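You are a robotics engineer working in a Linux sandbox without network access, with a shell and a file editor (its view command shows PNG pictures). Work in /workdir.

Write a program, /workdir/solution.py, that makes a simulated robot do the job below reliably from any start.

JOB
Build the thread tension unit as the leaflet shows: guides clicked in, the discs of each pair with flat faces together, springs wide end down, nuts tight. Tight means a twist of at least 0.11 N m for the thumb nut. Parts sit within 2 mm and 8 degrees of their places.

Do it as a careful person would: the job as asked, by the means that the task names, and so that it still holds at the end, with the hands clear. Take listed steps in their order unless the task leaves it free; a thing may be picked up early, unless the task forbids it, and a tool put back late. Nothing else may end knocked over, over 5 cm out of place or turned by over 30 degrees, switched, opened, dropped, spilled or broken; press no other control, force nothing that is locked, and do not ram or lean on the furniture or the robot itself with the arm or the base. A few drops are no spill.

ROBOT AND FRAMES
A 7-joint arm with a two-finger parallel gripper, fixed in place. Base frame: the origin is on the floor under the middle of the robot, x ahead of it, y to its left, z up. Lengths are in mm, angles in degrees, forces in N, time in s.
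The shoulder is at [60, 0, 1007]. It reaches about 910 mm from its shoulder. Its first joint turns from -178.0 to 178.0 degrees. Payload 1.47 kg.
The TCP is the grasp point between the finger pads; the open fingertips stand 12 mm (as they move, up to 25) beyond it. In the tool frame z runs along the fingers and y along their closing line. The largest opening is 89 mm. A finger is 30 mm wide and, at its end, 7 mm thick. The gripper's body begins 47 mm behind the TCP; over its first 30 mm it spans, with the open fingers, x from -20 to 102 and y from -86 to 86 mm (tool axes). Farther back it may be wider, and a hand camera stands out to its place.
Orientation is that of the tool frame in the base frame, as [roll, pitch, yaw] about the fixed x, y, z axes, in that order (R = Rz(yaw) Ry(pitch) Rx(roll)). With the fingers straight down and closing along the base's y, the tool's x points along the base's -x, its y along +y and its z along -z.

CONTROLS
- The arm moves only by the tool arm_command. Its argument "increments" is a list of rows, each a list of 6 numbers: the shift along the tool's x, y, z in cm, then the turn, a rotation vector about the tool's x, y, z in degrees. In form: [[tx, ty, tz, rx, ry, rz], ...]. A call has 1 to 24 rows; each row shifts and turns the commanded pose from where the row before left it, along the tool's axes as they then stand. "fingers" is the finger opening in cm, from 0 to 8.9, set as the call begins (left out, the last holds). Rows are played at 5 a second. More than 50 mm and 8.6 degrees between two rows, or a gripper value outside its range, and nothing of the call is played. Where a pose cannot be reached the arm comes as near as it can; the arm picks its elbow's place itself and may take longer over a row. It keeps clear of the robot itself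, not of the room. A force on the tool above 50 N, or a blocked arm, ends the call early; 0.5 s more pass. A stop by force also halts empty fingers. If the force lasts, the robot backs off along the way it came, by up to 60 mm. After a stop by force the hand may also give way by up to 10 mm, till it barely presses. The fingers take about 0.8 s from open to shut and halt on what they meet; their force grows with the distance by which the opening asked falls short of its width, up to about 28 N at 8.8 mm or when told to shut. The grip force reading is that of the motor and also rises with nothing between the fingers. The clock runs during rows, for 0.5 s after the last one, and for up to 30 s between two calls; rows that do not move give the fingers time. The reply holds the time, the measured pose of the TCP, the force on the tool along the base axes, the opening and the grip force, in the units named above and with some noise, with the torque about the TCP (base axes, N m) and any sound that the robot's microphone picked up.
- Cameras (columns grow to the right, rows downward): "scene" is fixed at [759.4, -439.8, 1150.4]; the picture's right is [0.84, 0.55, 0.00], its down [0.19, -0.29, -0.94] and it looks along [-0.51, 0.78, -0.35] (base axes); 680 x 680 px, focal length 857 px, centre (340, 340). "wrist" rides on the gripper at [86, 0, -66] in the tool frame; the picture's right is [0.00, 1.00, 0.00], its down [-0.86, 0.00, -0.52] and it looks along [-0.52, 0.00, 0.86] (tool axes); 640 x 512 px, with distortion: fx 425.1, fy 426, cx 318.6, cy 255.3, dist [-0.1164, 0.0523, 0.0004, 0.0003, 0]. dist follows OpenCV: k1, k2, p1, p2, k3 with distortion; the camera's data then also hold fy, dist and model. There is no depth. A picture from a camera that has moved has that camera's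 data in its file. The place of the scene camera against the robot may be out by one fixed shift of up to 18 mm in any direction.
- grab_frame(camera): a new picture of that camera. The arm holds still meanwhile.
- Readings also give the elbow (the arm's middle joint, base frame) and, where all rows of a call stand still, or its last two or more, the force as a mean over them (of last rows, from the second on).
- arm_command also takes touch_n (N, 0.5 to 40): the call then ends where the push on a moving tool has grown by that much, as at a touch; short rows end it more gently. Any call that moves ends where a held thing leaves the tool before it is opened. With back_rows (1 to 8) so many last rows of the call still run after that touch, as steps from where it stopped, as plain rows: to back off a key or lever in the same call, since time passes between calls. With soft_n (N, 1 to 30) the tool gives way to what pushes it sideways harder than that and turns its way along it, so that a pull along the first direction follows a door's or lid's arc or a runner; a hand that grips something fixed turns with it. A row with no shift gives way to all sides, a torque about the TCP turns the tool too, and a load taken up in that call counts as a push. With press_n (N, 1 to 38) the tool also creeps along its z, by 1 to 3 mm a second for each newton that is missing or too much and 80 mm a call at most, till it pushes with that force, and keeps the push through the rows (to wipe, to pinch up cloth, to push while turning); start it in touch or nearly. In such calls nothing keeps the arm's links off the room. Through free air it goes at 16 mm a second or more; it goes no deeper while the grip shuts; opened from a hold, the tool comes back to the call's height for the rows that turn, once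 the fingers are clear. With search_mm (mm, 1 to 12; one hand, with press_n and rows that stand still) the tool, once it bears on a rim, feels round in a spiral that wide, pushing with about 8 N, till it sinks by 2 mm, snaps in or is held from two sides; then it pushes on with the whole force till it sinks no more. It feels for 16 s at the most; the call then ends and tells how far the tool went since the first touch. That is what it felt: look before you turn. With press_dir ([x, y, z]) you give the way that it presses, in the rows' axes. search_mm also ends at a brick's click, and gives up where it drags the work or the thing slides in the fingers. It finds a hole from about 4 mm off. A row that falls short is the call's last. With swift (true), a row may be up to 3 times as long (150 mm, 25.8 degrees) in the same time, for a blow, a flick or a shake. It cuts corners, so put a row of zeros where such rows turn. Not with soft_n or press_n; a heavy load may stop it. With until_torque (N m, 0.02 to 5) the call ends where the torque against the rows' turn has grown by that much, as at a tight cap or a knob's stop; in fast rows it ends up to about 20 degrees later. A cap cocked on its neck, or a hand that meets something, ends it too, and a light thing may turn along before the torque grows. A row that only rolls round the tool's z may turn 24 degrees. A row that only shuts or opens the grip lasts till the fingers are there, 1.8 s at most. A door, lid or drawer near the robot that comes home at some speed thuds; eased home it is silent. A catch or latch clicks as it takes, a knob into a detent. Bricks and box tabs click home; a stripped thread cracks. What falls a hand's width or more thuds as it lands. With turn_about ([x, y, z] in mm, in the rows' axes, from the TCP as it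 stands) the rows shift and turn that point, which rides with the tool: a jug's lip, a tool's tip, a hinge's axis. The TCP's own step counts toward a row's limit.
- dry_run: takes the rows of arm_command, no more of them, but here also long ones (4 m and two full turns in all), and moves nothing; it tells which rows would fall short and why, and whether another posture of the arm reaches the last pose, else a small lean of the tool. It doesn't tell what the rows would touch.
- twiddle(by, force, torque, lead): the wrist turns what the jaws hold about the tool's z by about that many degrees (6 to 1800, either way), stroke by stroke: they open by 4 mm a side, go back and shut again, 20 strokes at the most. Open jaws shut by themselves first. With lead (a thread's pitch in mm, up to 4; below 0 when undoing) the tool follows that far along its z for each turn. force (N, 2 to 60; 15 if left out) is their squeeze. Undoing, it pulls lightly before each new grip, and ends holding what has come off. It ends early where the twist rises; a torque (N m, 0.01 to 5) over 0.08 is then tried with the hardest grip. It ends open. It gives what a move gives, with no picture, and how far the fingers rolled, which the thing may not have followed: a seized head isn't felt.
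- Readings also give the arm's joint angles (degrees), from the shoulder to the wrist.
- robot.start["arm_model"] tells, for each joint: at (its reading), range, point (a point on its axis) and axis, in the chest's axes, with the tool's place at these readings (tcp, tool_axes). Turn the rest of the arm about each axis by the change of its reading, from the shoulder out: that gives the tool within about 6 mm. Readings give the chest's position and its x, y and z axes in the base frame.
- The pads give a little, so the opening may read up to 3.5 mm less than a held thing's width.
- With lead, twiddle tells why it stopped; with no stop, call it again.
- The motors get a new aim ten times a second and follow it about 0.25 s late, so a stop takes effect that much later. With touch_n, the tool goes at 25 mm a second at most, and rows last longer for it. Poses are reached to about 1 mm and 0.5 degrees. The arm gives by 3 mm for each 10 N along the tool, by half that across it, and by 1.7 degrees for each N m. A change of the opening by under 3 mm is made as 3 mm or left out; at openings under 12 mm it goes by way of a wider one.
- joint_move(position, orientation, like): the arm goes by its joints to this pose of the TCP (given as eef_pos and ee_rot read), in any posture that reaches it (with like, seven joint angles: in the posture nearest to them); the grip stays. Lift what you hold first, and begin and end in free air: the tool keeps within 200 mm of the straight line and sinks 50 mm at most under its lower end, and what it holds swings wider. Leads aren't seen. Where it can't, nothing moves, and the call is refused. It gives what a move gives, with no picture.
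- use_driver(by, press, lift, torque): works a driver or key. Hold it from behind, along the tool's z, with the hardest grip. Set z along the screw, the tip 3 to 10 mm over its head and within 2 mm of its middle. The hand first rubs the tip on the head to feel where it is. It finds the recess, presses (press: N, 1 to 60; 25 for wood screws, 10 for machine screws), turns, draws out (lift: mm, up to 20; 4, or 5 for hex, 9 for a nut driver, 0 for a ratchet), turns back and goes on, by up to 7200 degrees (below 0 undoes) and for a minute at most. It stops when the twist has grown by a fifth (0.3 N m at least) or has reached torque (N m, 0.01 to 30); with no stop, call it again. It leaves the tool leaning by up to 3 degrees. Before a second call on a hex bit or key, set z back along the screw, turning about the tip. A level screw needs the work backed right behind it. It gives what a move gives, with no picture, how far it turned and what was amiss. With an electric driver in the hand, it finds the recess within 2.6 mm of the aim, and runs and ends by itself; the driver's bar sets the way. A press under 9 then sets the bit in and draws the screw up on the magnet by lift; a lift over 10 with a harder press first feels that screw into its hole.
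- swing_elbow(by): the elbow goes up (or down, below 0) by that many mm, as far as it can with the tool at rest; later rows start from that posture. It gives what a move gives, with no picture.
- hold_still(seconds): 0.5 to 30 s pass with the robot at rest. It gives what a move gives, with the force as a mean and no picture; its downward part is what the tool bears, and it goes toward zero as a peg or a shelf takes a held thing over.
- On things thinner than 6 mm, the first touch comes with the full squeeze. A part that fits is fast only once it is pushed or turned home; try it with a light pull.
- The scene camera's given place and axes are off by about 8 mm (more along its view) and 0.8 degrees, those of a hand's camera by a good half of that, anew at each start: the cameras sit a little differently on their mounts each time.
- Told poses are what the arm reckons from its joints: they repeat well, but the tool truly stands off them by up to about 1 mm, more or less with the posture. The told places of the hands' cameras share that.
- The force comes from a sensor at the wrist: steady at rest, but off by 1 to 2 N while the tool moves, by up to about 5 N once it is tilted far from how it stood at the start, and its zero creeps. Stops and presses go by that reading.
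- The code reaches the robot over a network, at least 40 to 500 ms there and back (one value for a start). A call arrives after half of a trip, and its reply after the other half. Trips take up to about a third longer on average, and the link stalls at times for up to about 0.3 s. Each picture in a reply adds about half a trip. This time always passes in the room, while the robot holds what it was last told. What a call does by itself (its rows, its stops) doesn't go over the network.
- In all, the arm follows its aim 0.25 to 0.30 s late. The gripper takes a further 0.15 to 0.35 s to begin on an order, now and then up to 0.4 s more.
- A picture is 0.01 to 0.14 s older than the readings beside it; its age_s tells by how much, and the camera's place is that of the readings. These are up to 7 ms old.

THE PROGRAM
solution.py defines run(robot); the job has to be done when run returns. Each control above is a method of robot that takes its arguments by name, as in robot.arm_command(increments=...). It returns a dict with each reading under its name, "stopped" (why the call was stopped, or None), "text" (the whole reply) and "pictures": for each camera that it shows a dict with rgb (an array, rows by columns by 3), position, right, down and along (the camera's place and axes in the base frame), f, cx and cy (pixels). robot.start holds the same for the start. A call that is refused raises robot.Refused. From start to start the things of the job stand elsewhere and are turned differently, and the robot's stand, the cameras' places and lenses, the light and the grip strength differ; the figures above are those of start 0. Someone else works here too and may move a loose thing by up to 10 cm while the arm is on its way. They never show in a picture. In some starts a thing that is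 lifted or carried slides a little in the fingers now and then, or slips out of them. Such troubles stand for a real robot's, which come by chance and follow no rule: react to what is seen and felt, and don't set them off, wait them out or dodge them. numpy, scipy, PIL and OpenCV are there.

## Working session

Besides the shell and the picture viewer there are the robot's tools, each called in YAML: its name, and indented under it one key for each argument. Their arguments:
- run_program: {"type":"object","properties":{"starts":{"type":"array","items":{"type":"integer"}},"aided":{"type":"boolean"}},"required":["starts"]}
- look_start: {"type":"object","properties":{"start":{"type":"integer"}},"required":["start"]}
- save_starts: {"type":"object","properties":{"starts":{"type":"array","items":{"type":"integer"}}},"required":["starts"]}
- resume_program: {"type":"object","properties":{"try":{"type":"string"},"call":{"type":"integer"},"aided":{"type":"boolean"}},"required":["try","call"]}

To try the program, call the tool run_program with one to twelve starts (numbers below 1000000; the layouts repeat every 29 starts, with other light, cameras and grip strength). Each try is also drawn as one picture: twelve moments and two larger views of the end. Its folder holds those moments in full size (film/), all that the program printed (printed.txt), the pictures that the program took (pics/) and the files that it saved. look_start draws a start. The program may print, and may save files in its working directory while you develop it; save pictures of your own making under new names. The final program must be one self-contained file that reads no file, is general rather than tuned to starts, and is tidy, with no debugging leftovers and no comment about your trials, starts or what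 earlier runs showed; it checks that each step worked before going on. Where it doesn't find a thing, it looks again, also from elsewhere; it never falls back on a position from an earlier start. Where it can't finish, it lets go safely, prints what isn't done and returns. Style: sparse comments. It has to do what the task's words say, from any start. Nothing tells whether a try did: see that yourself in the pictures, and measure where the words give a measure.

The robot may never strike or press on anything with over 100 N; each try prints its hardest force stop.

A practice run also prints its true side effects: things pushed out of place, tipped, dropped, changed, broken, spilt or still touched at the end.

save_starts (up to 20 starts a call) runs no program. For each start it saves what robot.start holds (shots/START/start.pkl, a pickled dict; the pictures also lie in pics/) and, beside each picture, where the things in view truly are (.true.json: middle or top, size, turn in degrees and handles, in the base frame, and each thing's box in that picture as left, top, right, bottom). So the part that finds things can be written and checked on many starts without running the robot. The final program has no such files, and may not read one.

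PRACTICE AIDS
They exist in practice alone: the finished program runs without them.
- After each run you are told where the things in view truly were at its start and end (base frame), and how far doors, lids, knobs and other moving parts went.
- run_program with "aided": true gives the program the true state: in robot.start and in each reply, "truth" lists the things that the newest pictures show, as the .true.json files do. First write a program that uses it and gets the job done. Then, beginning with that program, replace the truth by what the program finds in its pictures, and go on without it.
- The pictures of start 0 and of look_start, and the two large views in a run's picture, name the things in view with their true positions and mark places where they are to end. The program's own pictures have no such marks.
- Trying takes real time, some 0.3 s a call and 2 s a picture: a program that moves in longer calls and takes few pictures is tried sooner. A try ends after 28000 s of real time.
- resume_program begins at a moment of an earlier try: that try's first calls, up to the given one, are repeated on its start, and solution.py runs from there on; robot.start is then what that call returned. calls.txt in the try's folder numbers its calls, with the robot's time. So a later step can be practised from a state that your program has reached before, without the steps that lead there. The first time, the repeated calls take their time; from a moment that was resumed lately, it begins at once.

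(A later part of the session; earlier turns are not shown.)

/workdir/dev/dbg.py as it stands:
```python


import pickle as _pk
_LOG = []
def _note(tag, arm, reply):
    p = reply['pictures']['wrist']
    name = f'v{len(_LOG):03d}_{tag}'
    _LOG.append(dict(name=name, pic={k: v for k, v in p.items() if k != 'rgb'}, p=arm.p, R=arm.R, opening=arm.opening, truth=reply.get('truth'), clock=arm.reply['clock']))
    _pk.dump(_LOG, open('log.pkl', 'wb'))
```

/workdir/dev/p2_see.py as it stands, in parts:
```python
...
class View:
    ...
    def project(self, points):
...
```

run_program:
  starts: [3,6,8,12,16,25]
  aided: true

```text
start 3: the program ran to its end; ended at 14 s after 9 calls; force stops 0; side effects: none; picture: runs/009_start3/film.png
truly, at the start (base frame, mm): tension block middle [365.0, 261.0, 780.0], turned 86.0 degrees; felt washer middle [259.0, 503.0, 763.0], turned 136.0 degrees; tension disc middle [258.0, 421.0, 760.0], turned 136.0 degrees; tension disc middle [178.0, 497.0, 763.0], turned 136.0 degrees; brass collar middle [299.0, 465.0, 763.0], turned 136.0 degrees; cone spring middle [298.0, 383.0, 768.0], turned 136.0 degrees; stop washer middle [220.0, 541.0, 763.0], turned 136.0 degrees; felt washer middle [471.0, 68.0, 763.0], turned 149.0 degrees; tension disc middle [456.0, 147.0, 760.0], turned 149.0 degrees; tension disc middle [550.0, 90.0, 763.0], turned 149.0 degrees; brass collar middle [424.0, 96.0, 763.0], turned 149.0 degrees; cone spring middle [518.0, 39.0, 768.0], turned 149.0 degrees; stop washer middle [565.0, 10.0, 763.0], turned 149.0 degrees; thumb nut middle [218.0, 459.0, 768.0], turned 136.0 degrees; thread guide middle [177.0, 412.0, 747.0], turned -101.0 degrees; thumb nut middle [503.0,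 119.0, 768.0], turned 149.0 degrees
truly, at the end (base frame, mm): tension block middle [365.0, 261.0, 780.0], turned 86.0 degrees; felt washer middle [259.0, 503.0, 763.0], turned 136.0 degrees; tension disc middle [258.0, 421.0, 760.0], turned 136.0 degrees; tension disc middle [178.0, 497.0, 763.0], turned 136.0 degrees; brass collar middle [299.0, 465.0, 763.0], turned 136.0 degrees; cone spring middle [298.0, 383.0, 768.0], turned 136.0 degrees; stop washer middle [220.0, 541.0, 763.0], turned 136.0 degrees; felt washer middle [471.0, 68.0, 763.0], turned 149.0 degrees; tension disc middle [456.0, 147.0, 760.0], turned 149.0 degrees; tension disc middle [550.0, 90.0, 763.0], turned 149.0 degrees; brass collar middle [424.0, 96.0, 763.0], turned 149.0 degrees; cone spring middle [518.0, 39.0, 768.0], turned 149.0 degrees; stop washer middle [565.0, 10.0, 763.0], turned 149.0 degrees; thumb nut middle [218.0, 459.0, 768.0], turned 136.0 degrees; thread guide middle [177.0, 412.0, 747.0], turned -101.0 degrees; thumb nut middle [503.0, 119.0, 768.0], turned 149.0 degrees
az 50

start 6: the program ran to its end; ended at 13 s after 9 calls; force stops 0; side effects: none; picture: runs/009_start6/film.png
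truly, at the start (base frame, mm): tension block middle [476.0, 6.0, 780.0], turned -169.0 degrees; felt washer middle [567.0, 278.0, 763.0], turned 89.0 degrees; tension disc middle [505.0, 224.0, 760.0], turned 89.0 degrees; tension disc middle [508.0, 334.0, 763.0], turned 89.0 degrees; brass collar middle [565.0, 223.0, 763.0], turned 89.0 degrees; cone spring middle [504.0, 169.0, 768.0], turned 89.0 degrees; stop washer middle [568.0, 333.0, 763.0], turned 89.0 degrees; felt washer middle [408.0, -214.0, 763.0], turned 83.0 degrees; tension disc middle [474.0, -167.0, 760.0], turned 83.0 degrees; tension disc middle [461.0, -276.0, 763.0], turned 83.0 degrees; brass collar middle [415.0, -159.0, 763.0], turned 83.0 degrees; cone spring middle [401.0, -269.0, 768.0], turned 83.0 degrees; stop washer middle [394.0, -323.0, 763.0], turned 83.0 degrees; thumb nut middle [507.0, 279.0, 768.0], turned 89.0 degrees; thread guide middle [396.0, 236.0, 747.0], turned -92.0 degrees; thumb nut middle [468.0, -221.0, 768.0], turned 83.0 degrees
truly, at the end (base frame, mm): tension block middle [476.0, 6.0, 780.0], turned -169.0 degrees; felt washer middle [567.0, 278.0, 763.0], turned 89.0 degrees; tension disc middle [505.0, 224.0, 760.0], turned 89.0 degrees; tension disc middle [508.0, 334.0, 763.0], turned 89.0 degrees; brass collar middle [565.0, 223.0, 763.0], turned 89.0 degrees; cone spring middle [504.0, 169.0, 768.0], turned 89.0 degrees; stop washer middle [568.0, 333.0, 763.0], turned 89.0 degrees; felt washer middle [408.0, -214.0, 763.0], turned 83.0 degrees; tension disc middle [474.0, -167.0, 760.0], turned 83.0 degrees; tension disc middle [461.0, -276.0, 763.0], turned 83.0 degrees; brass collar middle [415.0, -159.0, 763.0], turned 83.0 degrees; cone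 spring middle [401.0, -269.0, 768.0], turned 83.0 degrees; stop washer middle [394.0, -323.0, 763.0], turned 83.0 degrees; thumb nut middle [507.0, 279.0, 768.0], turned 89.0 degrees; thread guide middle [396.0, 236.0, 747.0], turned -92.0 degrees; thumb nut middle [468.0, -221.0, 768.0], turned 83.0 degrees
az -1

start 8: the program ran to its end; ended at 14 s after 9 calls; force stops 0; side effects: none; picture: runs/009_start8/film.png
truly, at the start (base frame, mm): tension block middle [437.0, 33.0, 780.0], turned 64.0 degrees; felt washer middle [464.0, 315.0, 763.0], turned 115.0 degrees; tension disc middle [433.0, 240.0, 760.0], turned 115.0 degrees; tension disc middle [387.0, 340.0, 763.0], turned 115.0 degrees; brass collar middle [488.0, 266.0, 763.0], turned 115.0 degrees; cone spring middle [457.0, 190.0, 768.0], turned 115.0 degrees; stop washer middle [441.0, 365.0, 763.0], turned 115.0 degrees; felt washer middle [464.0, -162.0, 763.0], turned 87.0 degrees; tension disc middle [527.0, -111.0, 760.0], turned 87.0 degrees; tension disc middle [521.0, -221.0, 763.0], turned 87.0 degrees; brass collar middle [467.0, -108.0, 763.0], turned 87.0 degrees; cone spring middle [461.0, -217.0, 768.0], turned 87.0 degrees; stop washer middle [458.0, -272.0, 763.0], turned 87.0 degrees; thumb nut middle [410.0, 290.0, 768.0], turned 115.0 degrees; thread guide middle [517.0, 287.0, 751.0], turned 51.0 degrees; thumb nut middle [524.0, -166.0, 768.0], turned 87.0 degrees
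truly, at the end (base frame, mm): tension block middle [437.0, 33.0, 780.0], turned 64.0 degrees; felt washer middle [464.0, 315.0, 763.0], turned 115.0 degrees; tension disc middle [433.0, 240.0, 760.0], turned 115.0 degrees; tension disc middle [387.0, 340.0, 763.0], turned 115.0 degrees; brass collar middle [488.0, 266.0, 763.0], turned 115.0 degrees; cone spring middle [457.0, 190.0, 768.0], turned 115.0 degrees; stop washer middle [441.0, 365.0, 763.0], turned 115.0 degrees; felt washer middle [464.0, -162.0, 763.0], turned 87.0 degrees; tension disc middle [527.0, -111.0, 760.0], turned 87.0 degrees; tension disc middle [521.0, -221.0, 763.0], turned 87.0 degrees; brass collar middle [467.0, -108.0, 763.0], turned 87.0 degrees; cone spring middle [461.0, -217.0, 768.0], turned 87.0 degrees; stop washer middle [458.0, -272.0, 763.0], turned 87.0 degrees; thumb nut middle [410.0, 290.0, 768.0], turned 115.0 degrees; thread guide middle [517.0, 287.0, 751.0], turned 51.0 degrees; thumb nut middle [524.0, -166.0, 768.0], turned 87.0 degrees
az 4

start 12: the program ran to its end; ended at 16 s after 9 calls; force stops 0; side effects: none; picture: runs/009_start12/film.png
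truly, at the start (base frame, mm): tension block middle [386.0, 392.0, 780.0], turned -53.0 degrees; felt washer middle [152.0, 571.0, 763.0], turned 124.0 degrees; tension disc middle [133.0, 492.0, 760.0], turned 124.0 degrees; tension disc middle [72.0, 583.0, 763.0], turned 124.0 degrees; brass collar middle [183.0, 525.0, 763.0], turned 124.0 degrees; cone spring middle [164.0, 446.0, 768.0], turned 124.0 degrees; stop washer middle [122.0, 617.0, 763.0], turned 124.0 degrees; felt washer middle [444.0, 158.0, 763.0], turned 142.0 degrees; tension disc middle [437.0, 239.0, 760.0], turned 142.0 degrees; tension disc middle [524.0, 171.0, 763.0], turned 142.0 degrees; brass collar middle [400.0, 191.0, 763.0], turned 142.0 degrees; cone spring middle [487.0, 124.0, 768.0], turned 142.0 degrees; stop washer middle [531.0, 90.0, 763.0], turned 142.0 degrees; thumb nut middle [103.0, 537.0, 768.0], turned 124.0 degrees; thread guide middle [236.0, 679.0, 747.0], turned -66.0 degrees; thumb nut middle [481.0, 205.0, 768.0], turned 142.0 degrees
truly, at the end (base frame, mm): tension block middle [386.0, 392.0, 780.0], turned -53.0 degrees; felt washer middle [152.0, 571.0, 763.0], turned 124.0 degrees; tension disc middle [133.0, 492.0, 760.0], turned 124.0 degrees; tension disc middle [72.0, 583.0, 763.0], turned 124.0 degrees; brass collar middle [183.0, 525.0, 763.0], turned 124.0 degrees; cone spring middle [164.0, 446.0, 768.0], turned 124.0 degrees; stop washer middle [122.0, 617.0, 763.0], turned 124.0 degrees; felt washer middle [444.0, 158.0, 763.0], turned 142.0 degrees; tension disc middle [437.0, 239.0, 760.0], turned 142.0 degrees; tension disc middle [524.0, 171.0, 763.0], turned 142.0 degrees; brass collar middle [400.0, 191.0, 763.0], turned 142.0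 degrees; cone spring middle [487.0, 124.0, 768.0], turned 142.0 degrees; stop washer middle [531.0, 90.0, 763.0], turned 142.0 degrees; thumb nut middle [103.0, 537.0, 768.0], turned 124.0 degrees; thread guide middle [236.0, 679.0, 747.0], turned -66.0 degrees; thumb nut middle [481.0, 205.0, 768.0], turned 142.0 degrees
az 51

start 16: the program ran to its end; ended at 16 s after 9 calls; force stops 0; side effects: none; picture: runs/009_start16/film.png
truly, at the start (base frame, mm): tension block middle [436.0, 414.0, 780.0], turned -98.0 degrees; felt washer middle [214.0, 627.0, 763.0], turned 126.0 degrees; tension disc middle [198.0, 548.0, 760.0], turned 126.0 degrees; tension disc middle [133.0, 637.0, 763.0], turned 126.0 degrees; brass collar middle [246.0, 583.0, 763.0], turned 126.0 degrees; cone spring middle [230.0, 503.0, 768.0], turned 126.0 degrees; stop washer middle [182.0, 672.0, 763.0], turned 126.0 degrees; felt washer middle [541.0, 242.0, 763.0], turned 132.0 degrees; tension disc middle [549.0, 323.0, 760.0], turned 132.0 degrees; tension disc middle [623.0, 241.0, 763.0], turned 132.0 degrees; brass collar middle [504.0, 283.0, 763.0], turned 132.0 degrees; cone spring middle [578.0, 201.0, 768.0], turned 132.0 degrees; stop washer middle [615.0, 160.0, 763.0], turned 132.0 degrees; thumb nut middle [165.0, 592.0, 768.0], turned 126.0 degrees; thread guide middle [267.0, 735.0, 747.0], turned 62.0 degrees; thumb nut middle [586.0, 282.0, 768.0], turned 132.0 degrees
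truly, at the end (base frame, mm): tension block middle [436.0, 414.0, 780.0], turned -98.0 degrees; felt washer middle [214.0, 627.0, 763.0], turned 126.0 degrees; tension disc middle [198.0, 548.0, 760.0], turned 126.0 degrees; tension disc middle [133.0, 637.0, 763.0], turned 126.0 degrees; brass collar middle [246.0, 583.0, 763.0], turned 126.0 degrees; cone spring middle [230.0, 503.0, 768.0], turned 126.0 degrees; stop washer middle [182.0, 672.0, 763.0], turned 126.0 degrees; felt washer middle [541.0, 242.0, 763.0], turned 132.0 degrees; tension disc middle [549.0, 323.0, 760.0], turned 132.0 degrees; tension disc middle [623.0, 241.0, 763.0], turned 132.0 degrees; brass collar middle [504.0, 283.0, 763.0], turned 132.0 degrees; cone spring middle [578.0, 201.0, 768.0], turned 132.0 degrees; stop washer middle [615.0, 160.0, 763.0], turned 132.0 degrees; thumb nut middle [165.0, 592.0, 768.0], turned 126.0 degrees; thread guide middle [267.0, 735.0, 747.0], turned 62.0 degrees; thumb nut middle [586.0, 282.0, 768.0], turned 132.0 degrees
az 52

start 25: the program ran to its end; ended at 15 s after 9 calls; force stops 0; side effects: none; picture: runs/009_start25/film.png
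truly, at the start (base frame, mm): tension block middle [296.0, -352.0, 780.0], turned 121.0 degrees; felt washer middle [518.0, -123.0, 763.0], turned 6.0 degrees; tension disc middle [457.0, -70.0, 760.0], turned 6.0 degrees; tension disc middle [566.0, -58.0, 763.0], turned 6.0 degrees; brass collar middle [463.0, -129.0, 763.0], turned 6.0 degrees; cone spring middle [402.0, -76.0, 768.0], turned 6.0 degrees; stop washer middle [573.0, -117.0, 763.0], turned 6.0 degrees; felt washer middle [118.0, -446.0, 763.0], turned 61.0 degrees; tension disc middle [197.0, -427.0, 760.0], turned 61.0 degrees; tension disc middle [143.0, -523.0, 763.0], turned 61.0 degrees; brass collar middle [145.0, -398.0, 763.0], turned 61.0 degrees; cone spring middle [91.0, -494.0, 768.0], turned 61.0 degrees; stop washer middle [64.0, -542.0, 763.0], turned 61.0 degrees; thumb nut middle [512.0, -64.0, 768.0], turned 6.0 degrees; thread guide middle [618.0, -184.0, 747.0], turned 119.0 degrees; thumb nut middle [170.0, -475.0, 768.0], turned 61.0 degrees
truly, at the end (base frame, mm): tension block middle [296.0, -352.0, 780.0], turned 121.0 degrees; felt washer middle [518.0, -123.0, 763.0], turned 6.0 degrees; tension disc middle [457.0, -70.0, 760.0], turned 6.0 degrees; tension disc middle [566.0, -58.0, 763.0], turned 6.0 degrees; brass collar middle [463.0, -129.0, 763.0], turned 6.0 degrees; cone spring middle [402.0, -76.0, 768.0], turned 6.0 degrees; stop washer middle [573.0, -117.0, 763.0], turned 6.0 degrees; felt washer middle [118.0, -446.0, 763.0], turned 61.0 degrees; tension disc middle [197.0, -427.0, 760.0], turned 61.0 degrees; tension disc middle [143.0, -523.0, 763.0], turned 61.0 degrees; brass collar middle [145.0, -398.0, 763.0], turned 61.0 degrees; cone spring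 middle [91.0, -494.0, 768.0], turned 61.0 degrees; stop washer middle [64.0, -542.0, 763.0], turned 61.0 degrees; thumb nut middle [512.0, -64.0, 768.0], turned 6.0 degrees; thread guide middle [618.0, -184.0, 747.0], turned 119.0 degrees; thumb nut middle [170.0, -475.0, 768.0], turned 61.0 degrees
az -48
```

```bash
cd /workdir
cat > dev/load.py <<'E'
import glob,pickle,os,sys,numpy as np,cv2
np.set_printoptions(precision=2,suppress=True,linewidth=170)
def lib(*parts):
    ns={'__name__':'__main__'}
    for p in parts or sorted(glob.glob('/workdir/dev/p[0-9]_*.py')): exec(compile(open(p).read(),p,'exec'),ns)
    return ns
def logs(d):
    L=pickle.load(open(d+'/log.pkl','rb')); fs=sorted(glob.glob(d+'/pics/*_wrist.png'),key=lambda f:int(os.path.basename(f).split('_')[0]))[1:]
    assert len(fs)>=len(L),(len(fs),len(L))
    for e,f in zip(L,fs): e['file']=f
    return L
def pic(e):
    p=dict(e['pic']); p['rgb']=cv2.imread(e['file'])[...,::-1].copy(); return p
def view(ns,e,mount=None):
    p=pic(e)
    if mount is None: mount=ns['Mount'](e['R'].T@(p['position']-e['p']),e['R'].T@ns['camera_axes'](p))
    v=ns['View'](p,e['p'],e['R'],mount,e['opening']); return v
E
python3 - <<'E'
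import sys; sys.path.insert(0,'dev')
from load import *
ns=lib(); T=[]
for s in (3,6,8,12,16,25):
    L=logs(f'runs/009_start{s}'); vs=[view(ns,e) for e in L]
    az=ns['bearing'](vs[1].p-[60,0,0]); a,b=np.meshgrid(np.arange(850,150,-1.6),np.arange(500,-500,-1.6),indexing='ij')
    P=a[...,None]*ns['heading'](az)+b[...,None]*ns['heading'](az+90)+[60,0,740]
    best=np.full(a.shape,1e9); out=np.zeros(a.shape+(3,),np.uint8)
    for v in vs:
        uv=v.project(P).astype(np.float32); o=cv2.remap(v.rgb,uv[...,0],uv[...,1],cv2.INTER_LINEAR)
        c=np.linalg.norm(uv-[320,230],axis=2)+1e9*((uv[...,0]<0)|(uv[...,0]>639)|(uv[...,1]<0)|(uv[...,1]>511)|((uv[...,1]>345)&(abs(uv[...,0]-320)>130)))
        m=c<best; out[m]=o[m]; best[m]=c[m]
    T.append(out)
cv2.imwrite('dev/m1.png',np.vstack([np.hstack(T[:3]),np.hstack(T[3:])])[...,::-1])
E
```

```text
(no output)
```

View /workdir/dev/m1.png

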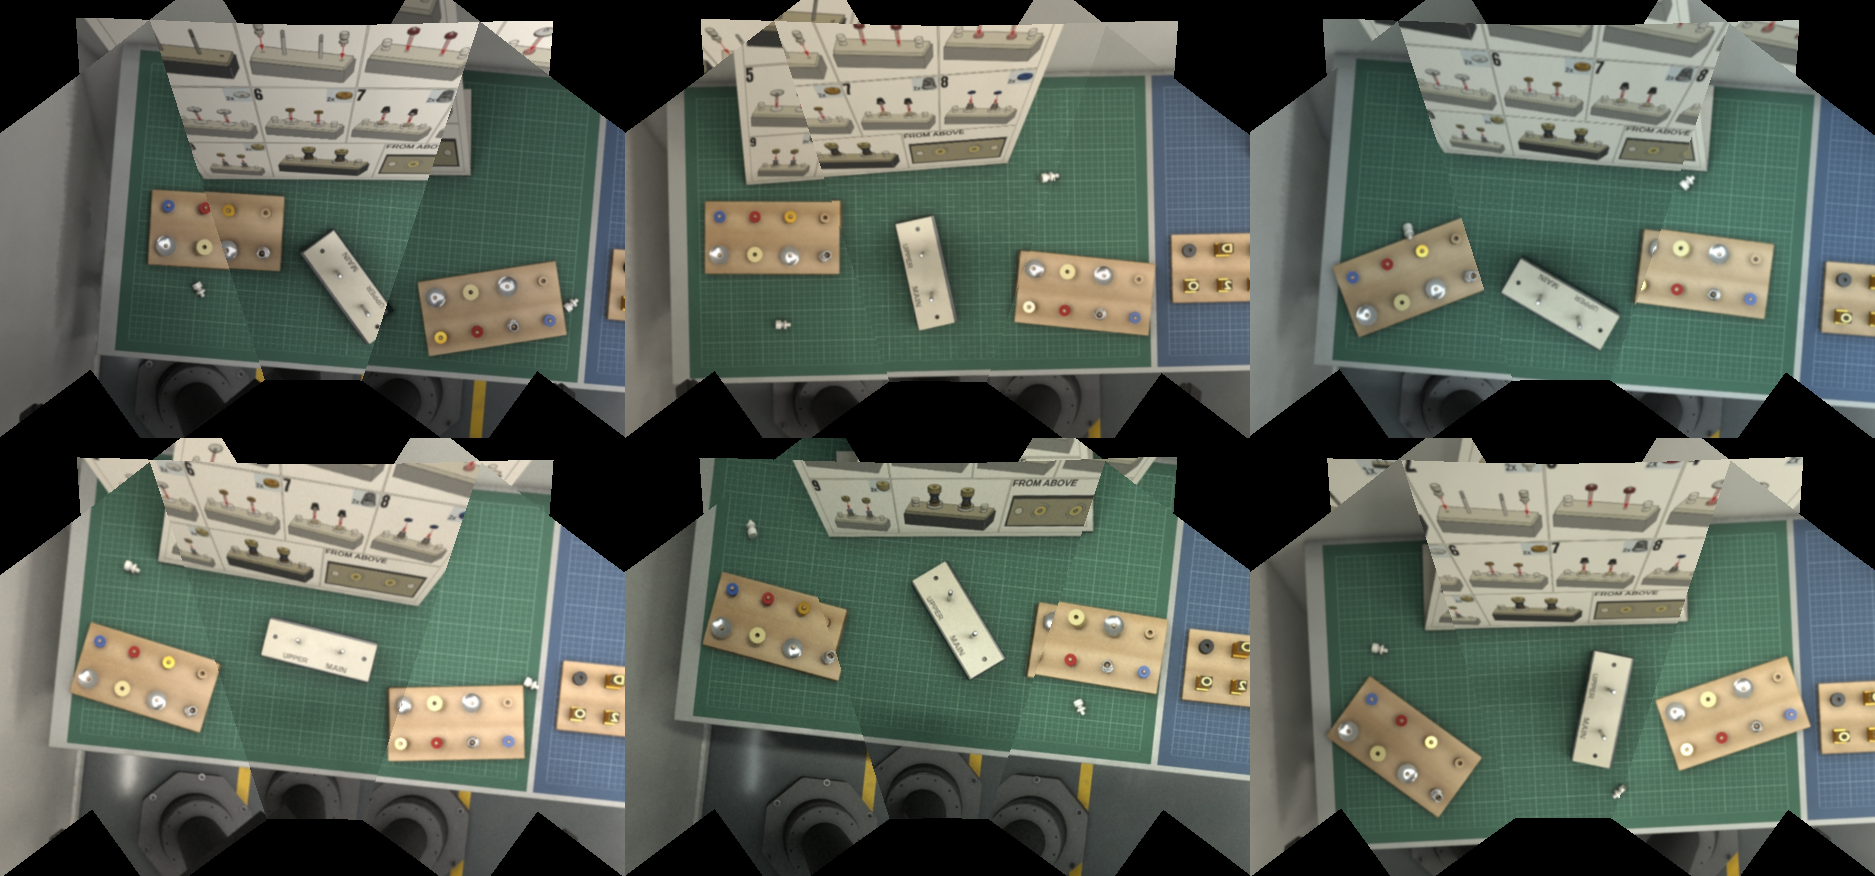

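```bash
cd /workdir && ls dev runs && cat dev/p1_arm.py
```

```text
dev:
base.py
dbg.py
leaf.png
load.py
m1.png
m2.png
mont.py
o0.png
o1.png
o10.png
o11.png
o2.png
o3.png
o4.png
o5.png
o6.png
o7.png
o8.png
o9.png
p0.png
p1.png
p10.png
p11.png
p1_arm.py
p2.png
p2_see.py
p3.png
p4.png
p5.png
p6.png
p7.png
p8.png
p9.png
q0.png
q1.png
q2.png
q3.png
q4.png
q5.png
q6.png
q7.png
q8.png
q9.png
t1.py
t2.py
t3.py
t4.py
t5.py
vis.py
x_survey.py

runs:
002_start1
004_start0
005_start0
006_start0
007_start0
008_start0
009_start12
009_start16
009_start25
009_start3
009_start6
009_start8
"""Builds the thread tension unit: two guides, then on each post felt, discs, collar, spring, stop washer, nut.

Lengths are mm and angles degrees. A hand pose is (TCP, yaw, tilt): yaw is the heading of the
camera's side of the hand, and a positive tilt raises that side.
"""
from dataclasses import dataclass, field

import cv2
import numpy as np
from scipy.optimize import least_squares
from scipy.spatial.transform import Rotation

TABLE = 740.0
UP = np.array([0.0, 0.0, 1.0])
STILL = [0.0] * 6


class Trouble(Exception):
    """A step did not work, and the hand is free to try something else."""


def wrap(angle):
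    return (angle + 180.0) % 360.0 - 180.0


def unit(v):
    return v / np.linalg.norm(v, axis=-1, keepdims=True)


def heading(angle):
    return np.array([np.cos(np.radians(angle)), np.sin(np.radians(angle)), 0.0])


def bearing(v):
    return float(np.degrees(np.arctan2(v[1], v[0])))


def turned(rotvec):
    return cv2.Rodrigues(np.radians(np.asarray(rotvec, float)))[0]


def rotvec_of(R):
    return Rotation.from_matrix(R).as_rotvec(degrees=True)


def hand_axes(yaw, tilt=0.0):
    return turned([0, 0, yaw]) @ np.diag([1.0, -1.0, -1.0]) @ turned([0, tilt, 0])


def hand_angles(R):
    return bearing([-R[1, 1], R[0, 1]]), float(np.degrees(np.arcsin(R[2, 0])))


def fingertip(opening):
    """How far the fingertips stand beyond the TCP; they swing on 55 mm links."""
    return np.sqrt(55.0 ** 2 - (opening / 2 - 9.0) ** 2) - 30.0


# ---------------------------------------------------------------- keeping clear

@dataclass
class Box:
    centre: np.ndarray
    axes: np.ndarray
    half: np.ndarray


def upright_box(xy, yaw, length, width, top):
    centre = np.array([xy[0], xy[1], (TABLE + top) / 2])
    return Box(centre, turned([0, 0, yaw]), np.array([length, width, top - TABLE]) / 2)


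def box_distance(points, boxes):
    """Distance from each point to the nearest box."""
    centres, axes, halves = (np.array([getattr(b, k) for b in boxes]) for k in ('centre', 'axes', 'half'))
    out = np.abs((points[None] - centres[:, None]) @ axes) - halves[:, None]
    return (np.linalg.norm(np.maximum(out, 0), axis=2) + np.minimum(out.max(2), 0)).min(0)


def finger_balls(opening):
    y, z = opening / 2, fingertip(opening)
    one = [(x, y + 3.5, z - back, 4) for x in (-11.5, -4, 4, 11.5) for back in (3.5, 12)]
    one += [(x, y + 6.5, z - back, 7.5) for x in (-8.5, 8.5) for back in (24, 36)]
    return np.array([(x, side * y, z, r) for x, y, z, r in one for side in (1, -1)])


def body_balls(opening):
    y, z = opening / 2, fingertip(opening)
    one = [(0, y + 14, z - 47, 11), (0, y + 24, z - 56, 11), (0, y + 34, z - 68, 13), (0, 30, -69, 23),
           (0, 10, -69, 23), (0, 22, -103, 32), (0, 14, -135, 39), (0, 14, -168, 42)]
    middle = [(93, 0, -77, 21), (68, 0, -98, 9), (48, 0, -114, 9), (-42, 0, -90, 20), (-42, 0, -112, 20),
              (0, 0, -210, 44), (0, 0, -252, 48)]
    return np.array([(x, side * y, z, r) for x, y, z, r in one for side in (1, -1)] + middle)


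def ball_room(balls, p, R, boxes, table):
    centres = balls[:, :3] @ R.T + p
    room = box_distance(centres, boxes)
    if table:
        room = np.minimum(room, centres[:, 2] - TABLE)
    return float((room - balls[:, 3]).min())


class Chain:
    """The arm's joints, moved as its controller moves them: by the least joint motion."""

    def __init__(self, start):
        model = start['arm_model']
        chest, axes = np.array(start['chest position']), np.array(start['chest axes']).T
        self.zero = np.array(model['at'])
        self.limits = np.array(model['range'])
        self.points = np.array(model['point']) @ axes.T + chest
        self.axes = unit(np.array(model['axis']) @ axes.T)
        self.tcp = axes @ np.array(model['tcp']) + chest
        self.tool = Rotation.from_matrix(axes @ np.array(model['tool_axes']).T).as_matrix()
        self.shoulder = self.points[0]

    def forward(self, q):
        R, shift, points, axes = np.eye(3), np.zeros(3), [], []
        for point, axis, angle in zip(self.points, self.axes, q - self.zero):
            points.append(R @ point + shift)
            axes.append(R @ axis)
            R = R @ turned(axis * angle)
            shift = points[-1] - R @ point
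        return R @ self.tcp + shift, R @ self.tool, np.array(points), np.array(axes)

    def step(self, q, p, R):
        """The joints at a nearby pose, or None where they cannot get there."""
        for _ in range(6):
            at, axes_now, points, axes = self.forward(q)
            error = np.r_[(p - at) / 1000, cv2.Rodrigues(R @ axes_now.T)[0].ravel()]
            if np.abs(error).max() < 5e-4:
                inside = np.all((q > self.limits[:, 0] + 3) & (q < self.limits[:, 1] - 3))
                return q if inside else None
            J = np.r_[np.cross(axes, at - points).T / 1000, axes.T]
            change = np.degrees(J.T @ np.linalg.solve(J @ J.T + 1e-6 * np.eye(6), error))
            if np.abs(change).max() > 25:
                return None
            q = q + change
        return None

    def forearm_balls(self, q):
        _, _, points, axes = self.forward(q)
        wrist = points[5]
        balls = [(*(wrist + side * 35 * axes[5]), 55) for side in (1, -1)]
        return np.array(balls + [(*(wrist - back * axes[4]), 60) for back in (70, 140, 210, 280)])


class Arm:
    """Moves the hand. 'aim' is the commanded pose, from which the rows of a call count."""

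    def __init__(self, robot, obstacles):
        self.robot, self.obstacles = robot, obstacles
        self.chain = Chain(robot.start)
        self.take(robot.start, anew=True)

    def take(self, reply, anew=False):
        self.reply = reply
        self.p = np.array(reply['eef_pos'], float)
        self.R = Rotation.from_euler('xyz', reply['ee_rot'], degrees=True).as_matrix()
        self.q = np.array(reply['joint angles'], float)
        self.opening = reply['gripper_width']
        self.force = np.array(reply.get('mean force', reply['contact_force']), float)
        if anew:
            self.aim, self.aim_axes = self.p, self.R

    def azimuth(self, p):
        return bearing(p - self.chain.shoulder)

    def send(self, poses, rest=0, opening=None, **options):
        """Goes through the poses; True if a force ended it early."""
        poses = list(poses)
        poses += [poses[-1] if poses else (self.aim, self.aim_axes)] * rest
        if opening is not None:
            options['fingers'] = float(np.clip(opening, 0, 89)) / 10
        for first in range(0, len(poses), 24):
            rows, p0, R0 = [], self.aim, self.aim_axes
            for p, R in poses[first:first + 24]:
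                rows.append([*(R0.T @ (p - p0) / 10).tolist(), *rotvec_of(R0.T @ R).tolist()])
                p0, R0 = p, R
            self.take(self.robot.arm_command(increments=rows, **options))
            if any(key.startswith('out of reach') for key in self.reply):
                self.take(self.reply, anew=True)
                raise Trouble('a pose was out of reach')
            if self.reply['stopped']:
                self.resume(p0, R0)
                return True
            self.aim, self.aim_axes = p0, R0
        return False

    def resume(self, p, R):
        """After a stop the commanded pose lies on the way to (p, R), as far as the tool got."""
        way = p - self.aim
        on_line = self.aim + way * ((self.p - self.aim) @ way) / max(way @ way, 1e-9)
        if np.linalg.norm(on_line - self.p) < 1.5 and np.linalg.norm(rotvec_of(R.T @ self.R)) < 1.0:
            self.aim, self.aim_axes = on_line, R
        else:
            self.aim, self.aim_axes = self.p, self.R

    def line(self, p, R=None, step=40.0, start=None):
        p0, R0 = start or (self.aim, self.aim_axes)
        turn = np.zeros(3) if R is None else rotvec_of(R0.T @ R)
        n = int(max(np.linalg.norm(p - p0) / step, np.linalg.norm(turn) / 8)) + 1
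        return [(p0 + (p - p0) * k / n, R0 @ turned(turn * k / n)) for k in range(1, n + 1)]

    def move(self, p, R=None, step=40.0, rest=0, opening=None):
        """A straight move through free air."""
        self.free(self.line(np.asarray(p, float), R, step), rest, opening)

    def free(self, poses, rest=0, opening=None):
        if self.send(poses, rest, opening):
            raise Trouble('the hand met something on its way')
        if rest and np.linalg.norm(self.p - self.aim) < 3:
            self.aim = self.aim + 0.15 * (self.p - self.aim)
            self.aim_axes = self.aim_axes @ turned(0.15 * rotvec_of(self.aim_axes.T @ self.R))

    def feel(self, p, force, step=2.0):
        """A straight move that ends at a touch; True if there was one."""
        return self.send(self.line(np.asarray(p, float), step=step), touch_n=force)

    def fingers(self, opening):
        self.send([], rest=3, opening=opening)
        for _ in range(3):
            before = self.opening
            if abs(before - opening) < 1:
                break
            self.send([], rest=1)
            if abs(self.opening - before) < 0.3:
                break
        return self.opening

    def room(self, p, R, opening, boxes=None):
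        """Free room round the hand; the fingers may come close to the table."""
        boxes = self.obstacles() if boxes is None else boxes
        return min(ball_room(finger_balls(opening), p, R, boxes, False) + 4,
                   ball_room(body_balls(opening), p, R, boxes, True))

    def arc(self, start, end):
        """Poses from one (TCP, yaw, tilt) to another, round the shoulder and never through joint 7's end."""
        ends = []
        for p, yaw, tilt in (start, end):
            azimuth = self.azimuth(p)
            ends.append([np.hypot(*(p - self.chain.shoulder)[:2]), azimuth, p[2], wrap(yaw - azimuth), tilt])
        a, b = np.array(ends)
        d = b - a
        length = np.linalg.norm([d[0], np.radians(d[1]) * max(a[0], b[0]), d[2]])
        n = int(max(length / 45, np.hypot(d[1] + d[3], d[4]) / 8)) + 1
        poses = []
        for reach, azimuth, z, yaw, tilt in a + d * np.arange(1, n + 1)[:, None] / n:
            p = self.chain.shoulder + reach * heading(azimuth)
            poses.append((np.array([p[0], p[1], z]), hand_axes(azimuth + yaw, tilt)))
        return poses

    def rehearse(self, q, poses, opening, margin, boxes):
        """The joints at the end of the poses, or None if the arm would fall short or come too near a thing."""
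        for p, R in poses:
            q = self.chain.step(q, p, R)
            if q is None or self.room(p, R, opening, boxes) < margin:
                return None
            if ball_room(self.chain.forearm_balls(q), 0, np.eye(3), boxes, True) < 5:
                return None
        return q

    def route(self, goal, opening, start=None):
        """Up, across and down to goal = (TCP, yaw, tilt). Gives (poses, joints at the end) or None."""
        boxes = self.obstacles()
        q0, here = start or (self.q, (self.aim, *hand_angles(self.aim_axes)))
        ends = [self.room(p, hand_axes(yaw, tilt), opening, boxes) for p, yaw, tilt in (here, goal)]
        if ends[1] < 3:
            return None
        lowest = max(here[0][2], goal[0][2])
        heights = [lowest] + [z for z in (815, 865, 910, 970, 1060) if z > lowest + 5]
        for reach in (None, 400.0):
            for z in heights:
                a, b = ((np.array([p[0], p[1], z]), yaw, tilt) for p, yaw, tilt in (here, goal))
                stops = [a, b]
                if reach:
                    inner = self.chain.shoulder + reach * heading(self.azimuth((a[0] + b[0]) / 2))
                    inner[2] = z
                    stops[1:1] = [(inner, self.azimuth(inner) + wrap(yaw - self.azimuth(p)), tilt)
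                                  for p, yaw, tilt in (a, b)]
                across = [pose for u, v in zip(stops, stops[1:]) for pose in self.arc(u, v)]
                legs = [(self.arc(here, a) if z > here[0][2] + 1 else [], min(ends[0] - 1, 10)),
                        (across, min(min(ends) - 1, 16) if z == lowest and len(across) < 3 else 16),
                        (self.arc(b, goal) if z > goal[0][2] + 1 else [], min(ends[1] - 1, 10))]
                q = q0
                for poses, margin in legs:
                    q = None if q is None else self.rehearse(q, poses, opening, margin, boxes)
                if q is not None:
                    return [pose for poses, _ in legs for pose in poses], q
        return None

    def travel(self, goals, opening=None, rest=2):
        """Goes to the first of the goals that the arm can reach, and gives that goal."""
        width = max(self.opening, opening or 0)
        for attempt in range(2):
            for goal in goals:
                found = self.route(goal, width)
                if found:
                    self.free(found[0], rest, opening)
                    return goal
            if attempt == 0:
                self.straighten()
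        raise Trouble('no clear way for the arm')

    def straighten(self):
        """Rises to where there is room and takes the plain posture, elbow up."""
        azimuth = self.azimuth(self.aim)
        p = self.chain.shoulder + 380 * heading(azimuth) + 40 * UP
        yaw, tilt = hand_angles(self.aim_axes)
        for z in np.arange(self.aim[2], p[2] + 40, 40):
            if self.rehearse(self.q, self.line(np.r_[self.aim[:2], z], step=20), self.opening, -99,
                             self.obstacles()) is None:
                break
            top = z
        else:
            top = max(p[2], self.aim[2])
        self.move(np.r_[self.aim[:2], top])
        self.free(self.arc((self.aim, yaw, tilt), (p, yaw, tilt)))
        angles = Rotation.from_matrix(hand_axes(azimuth)).as_euler('xyz', degrees=True)
        self.take(self.robot.joint_move(position=p.tolist(), orientation=angles.tolist(),
                                        like=[azimuth, -20.0, 0.0, 120.0, 0.0, 80.0, 0.0]), anew=True)
```

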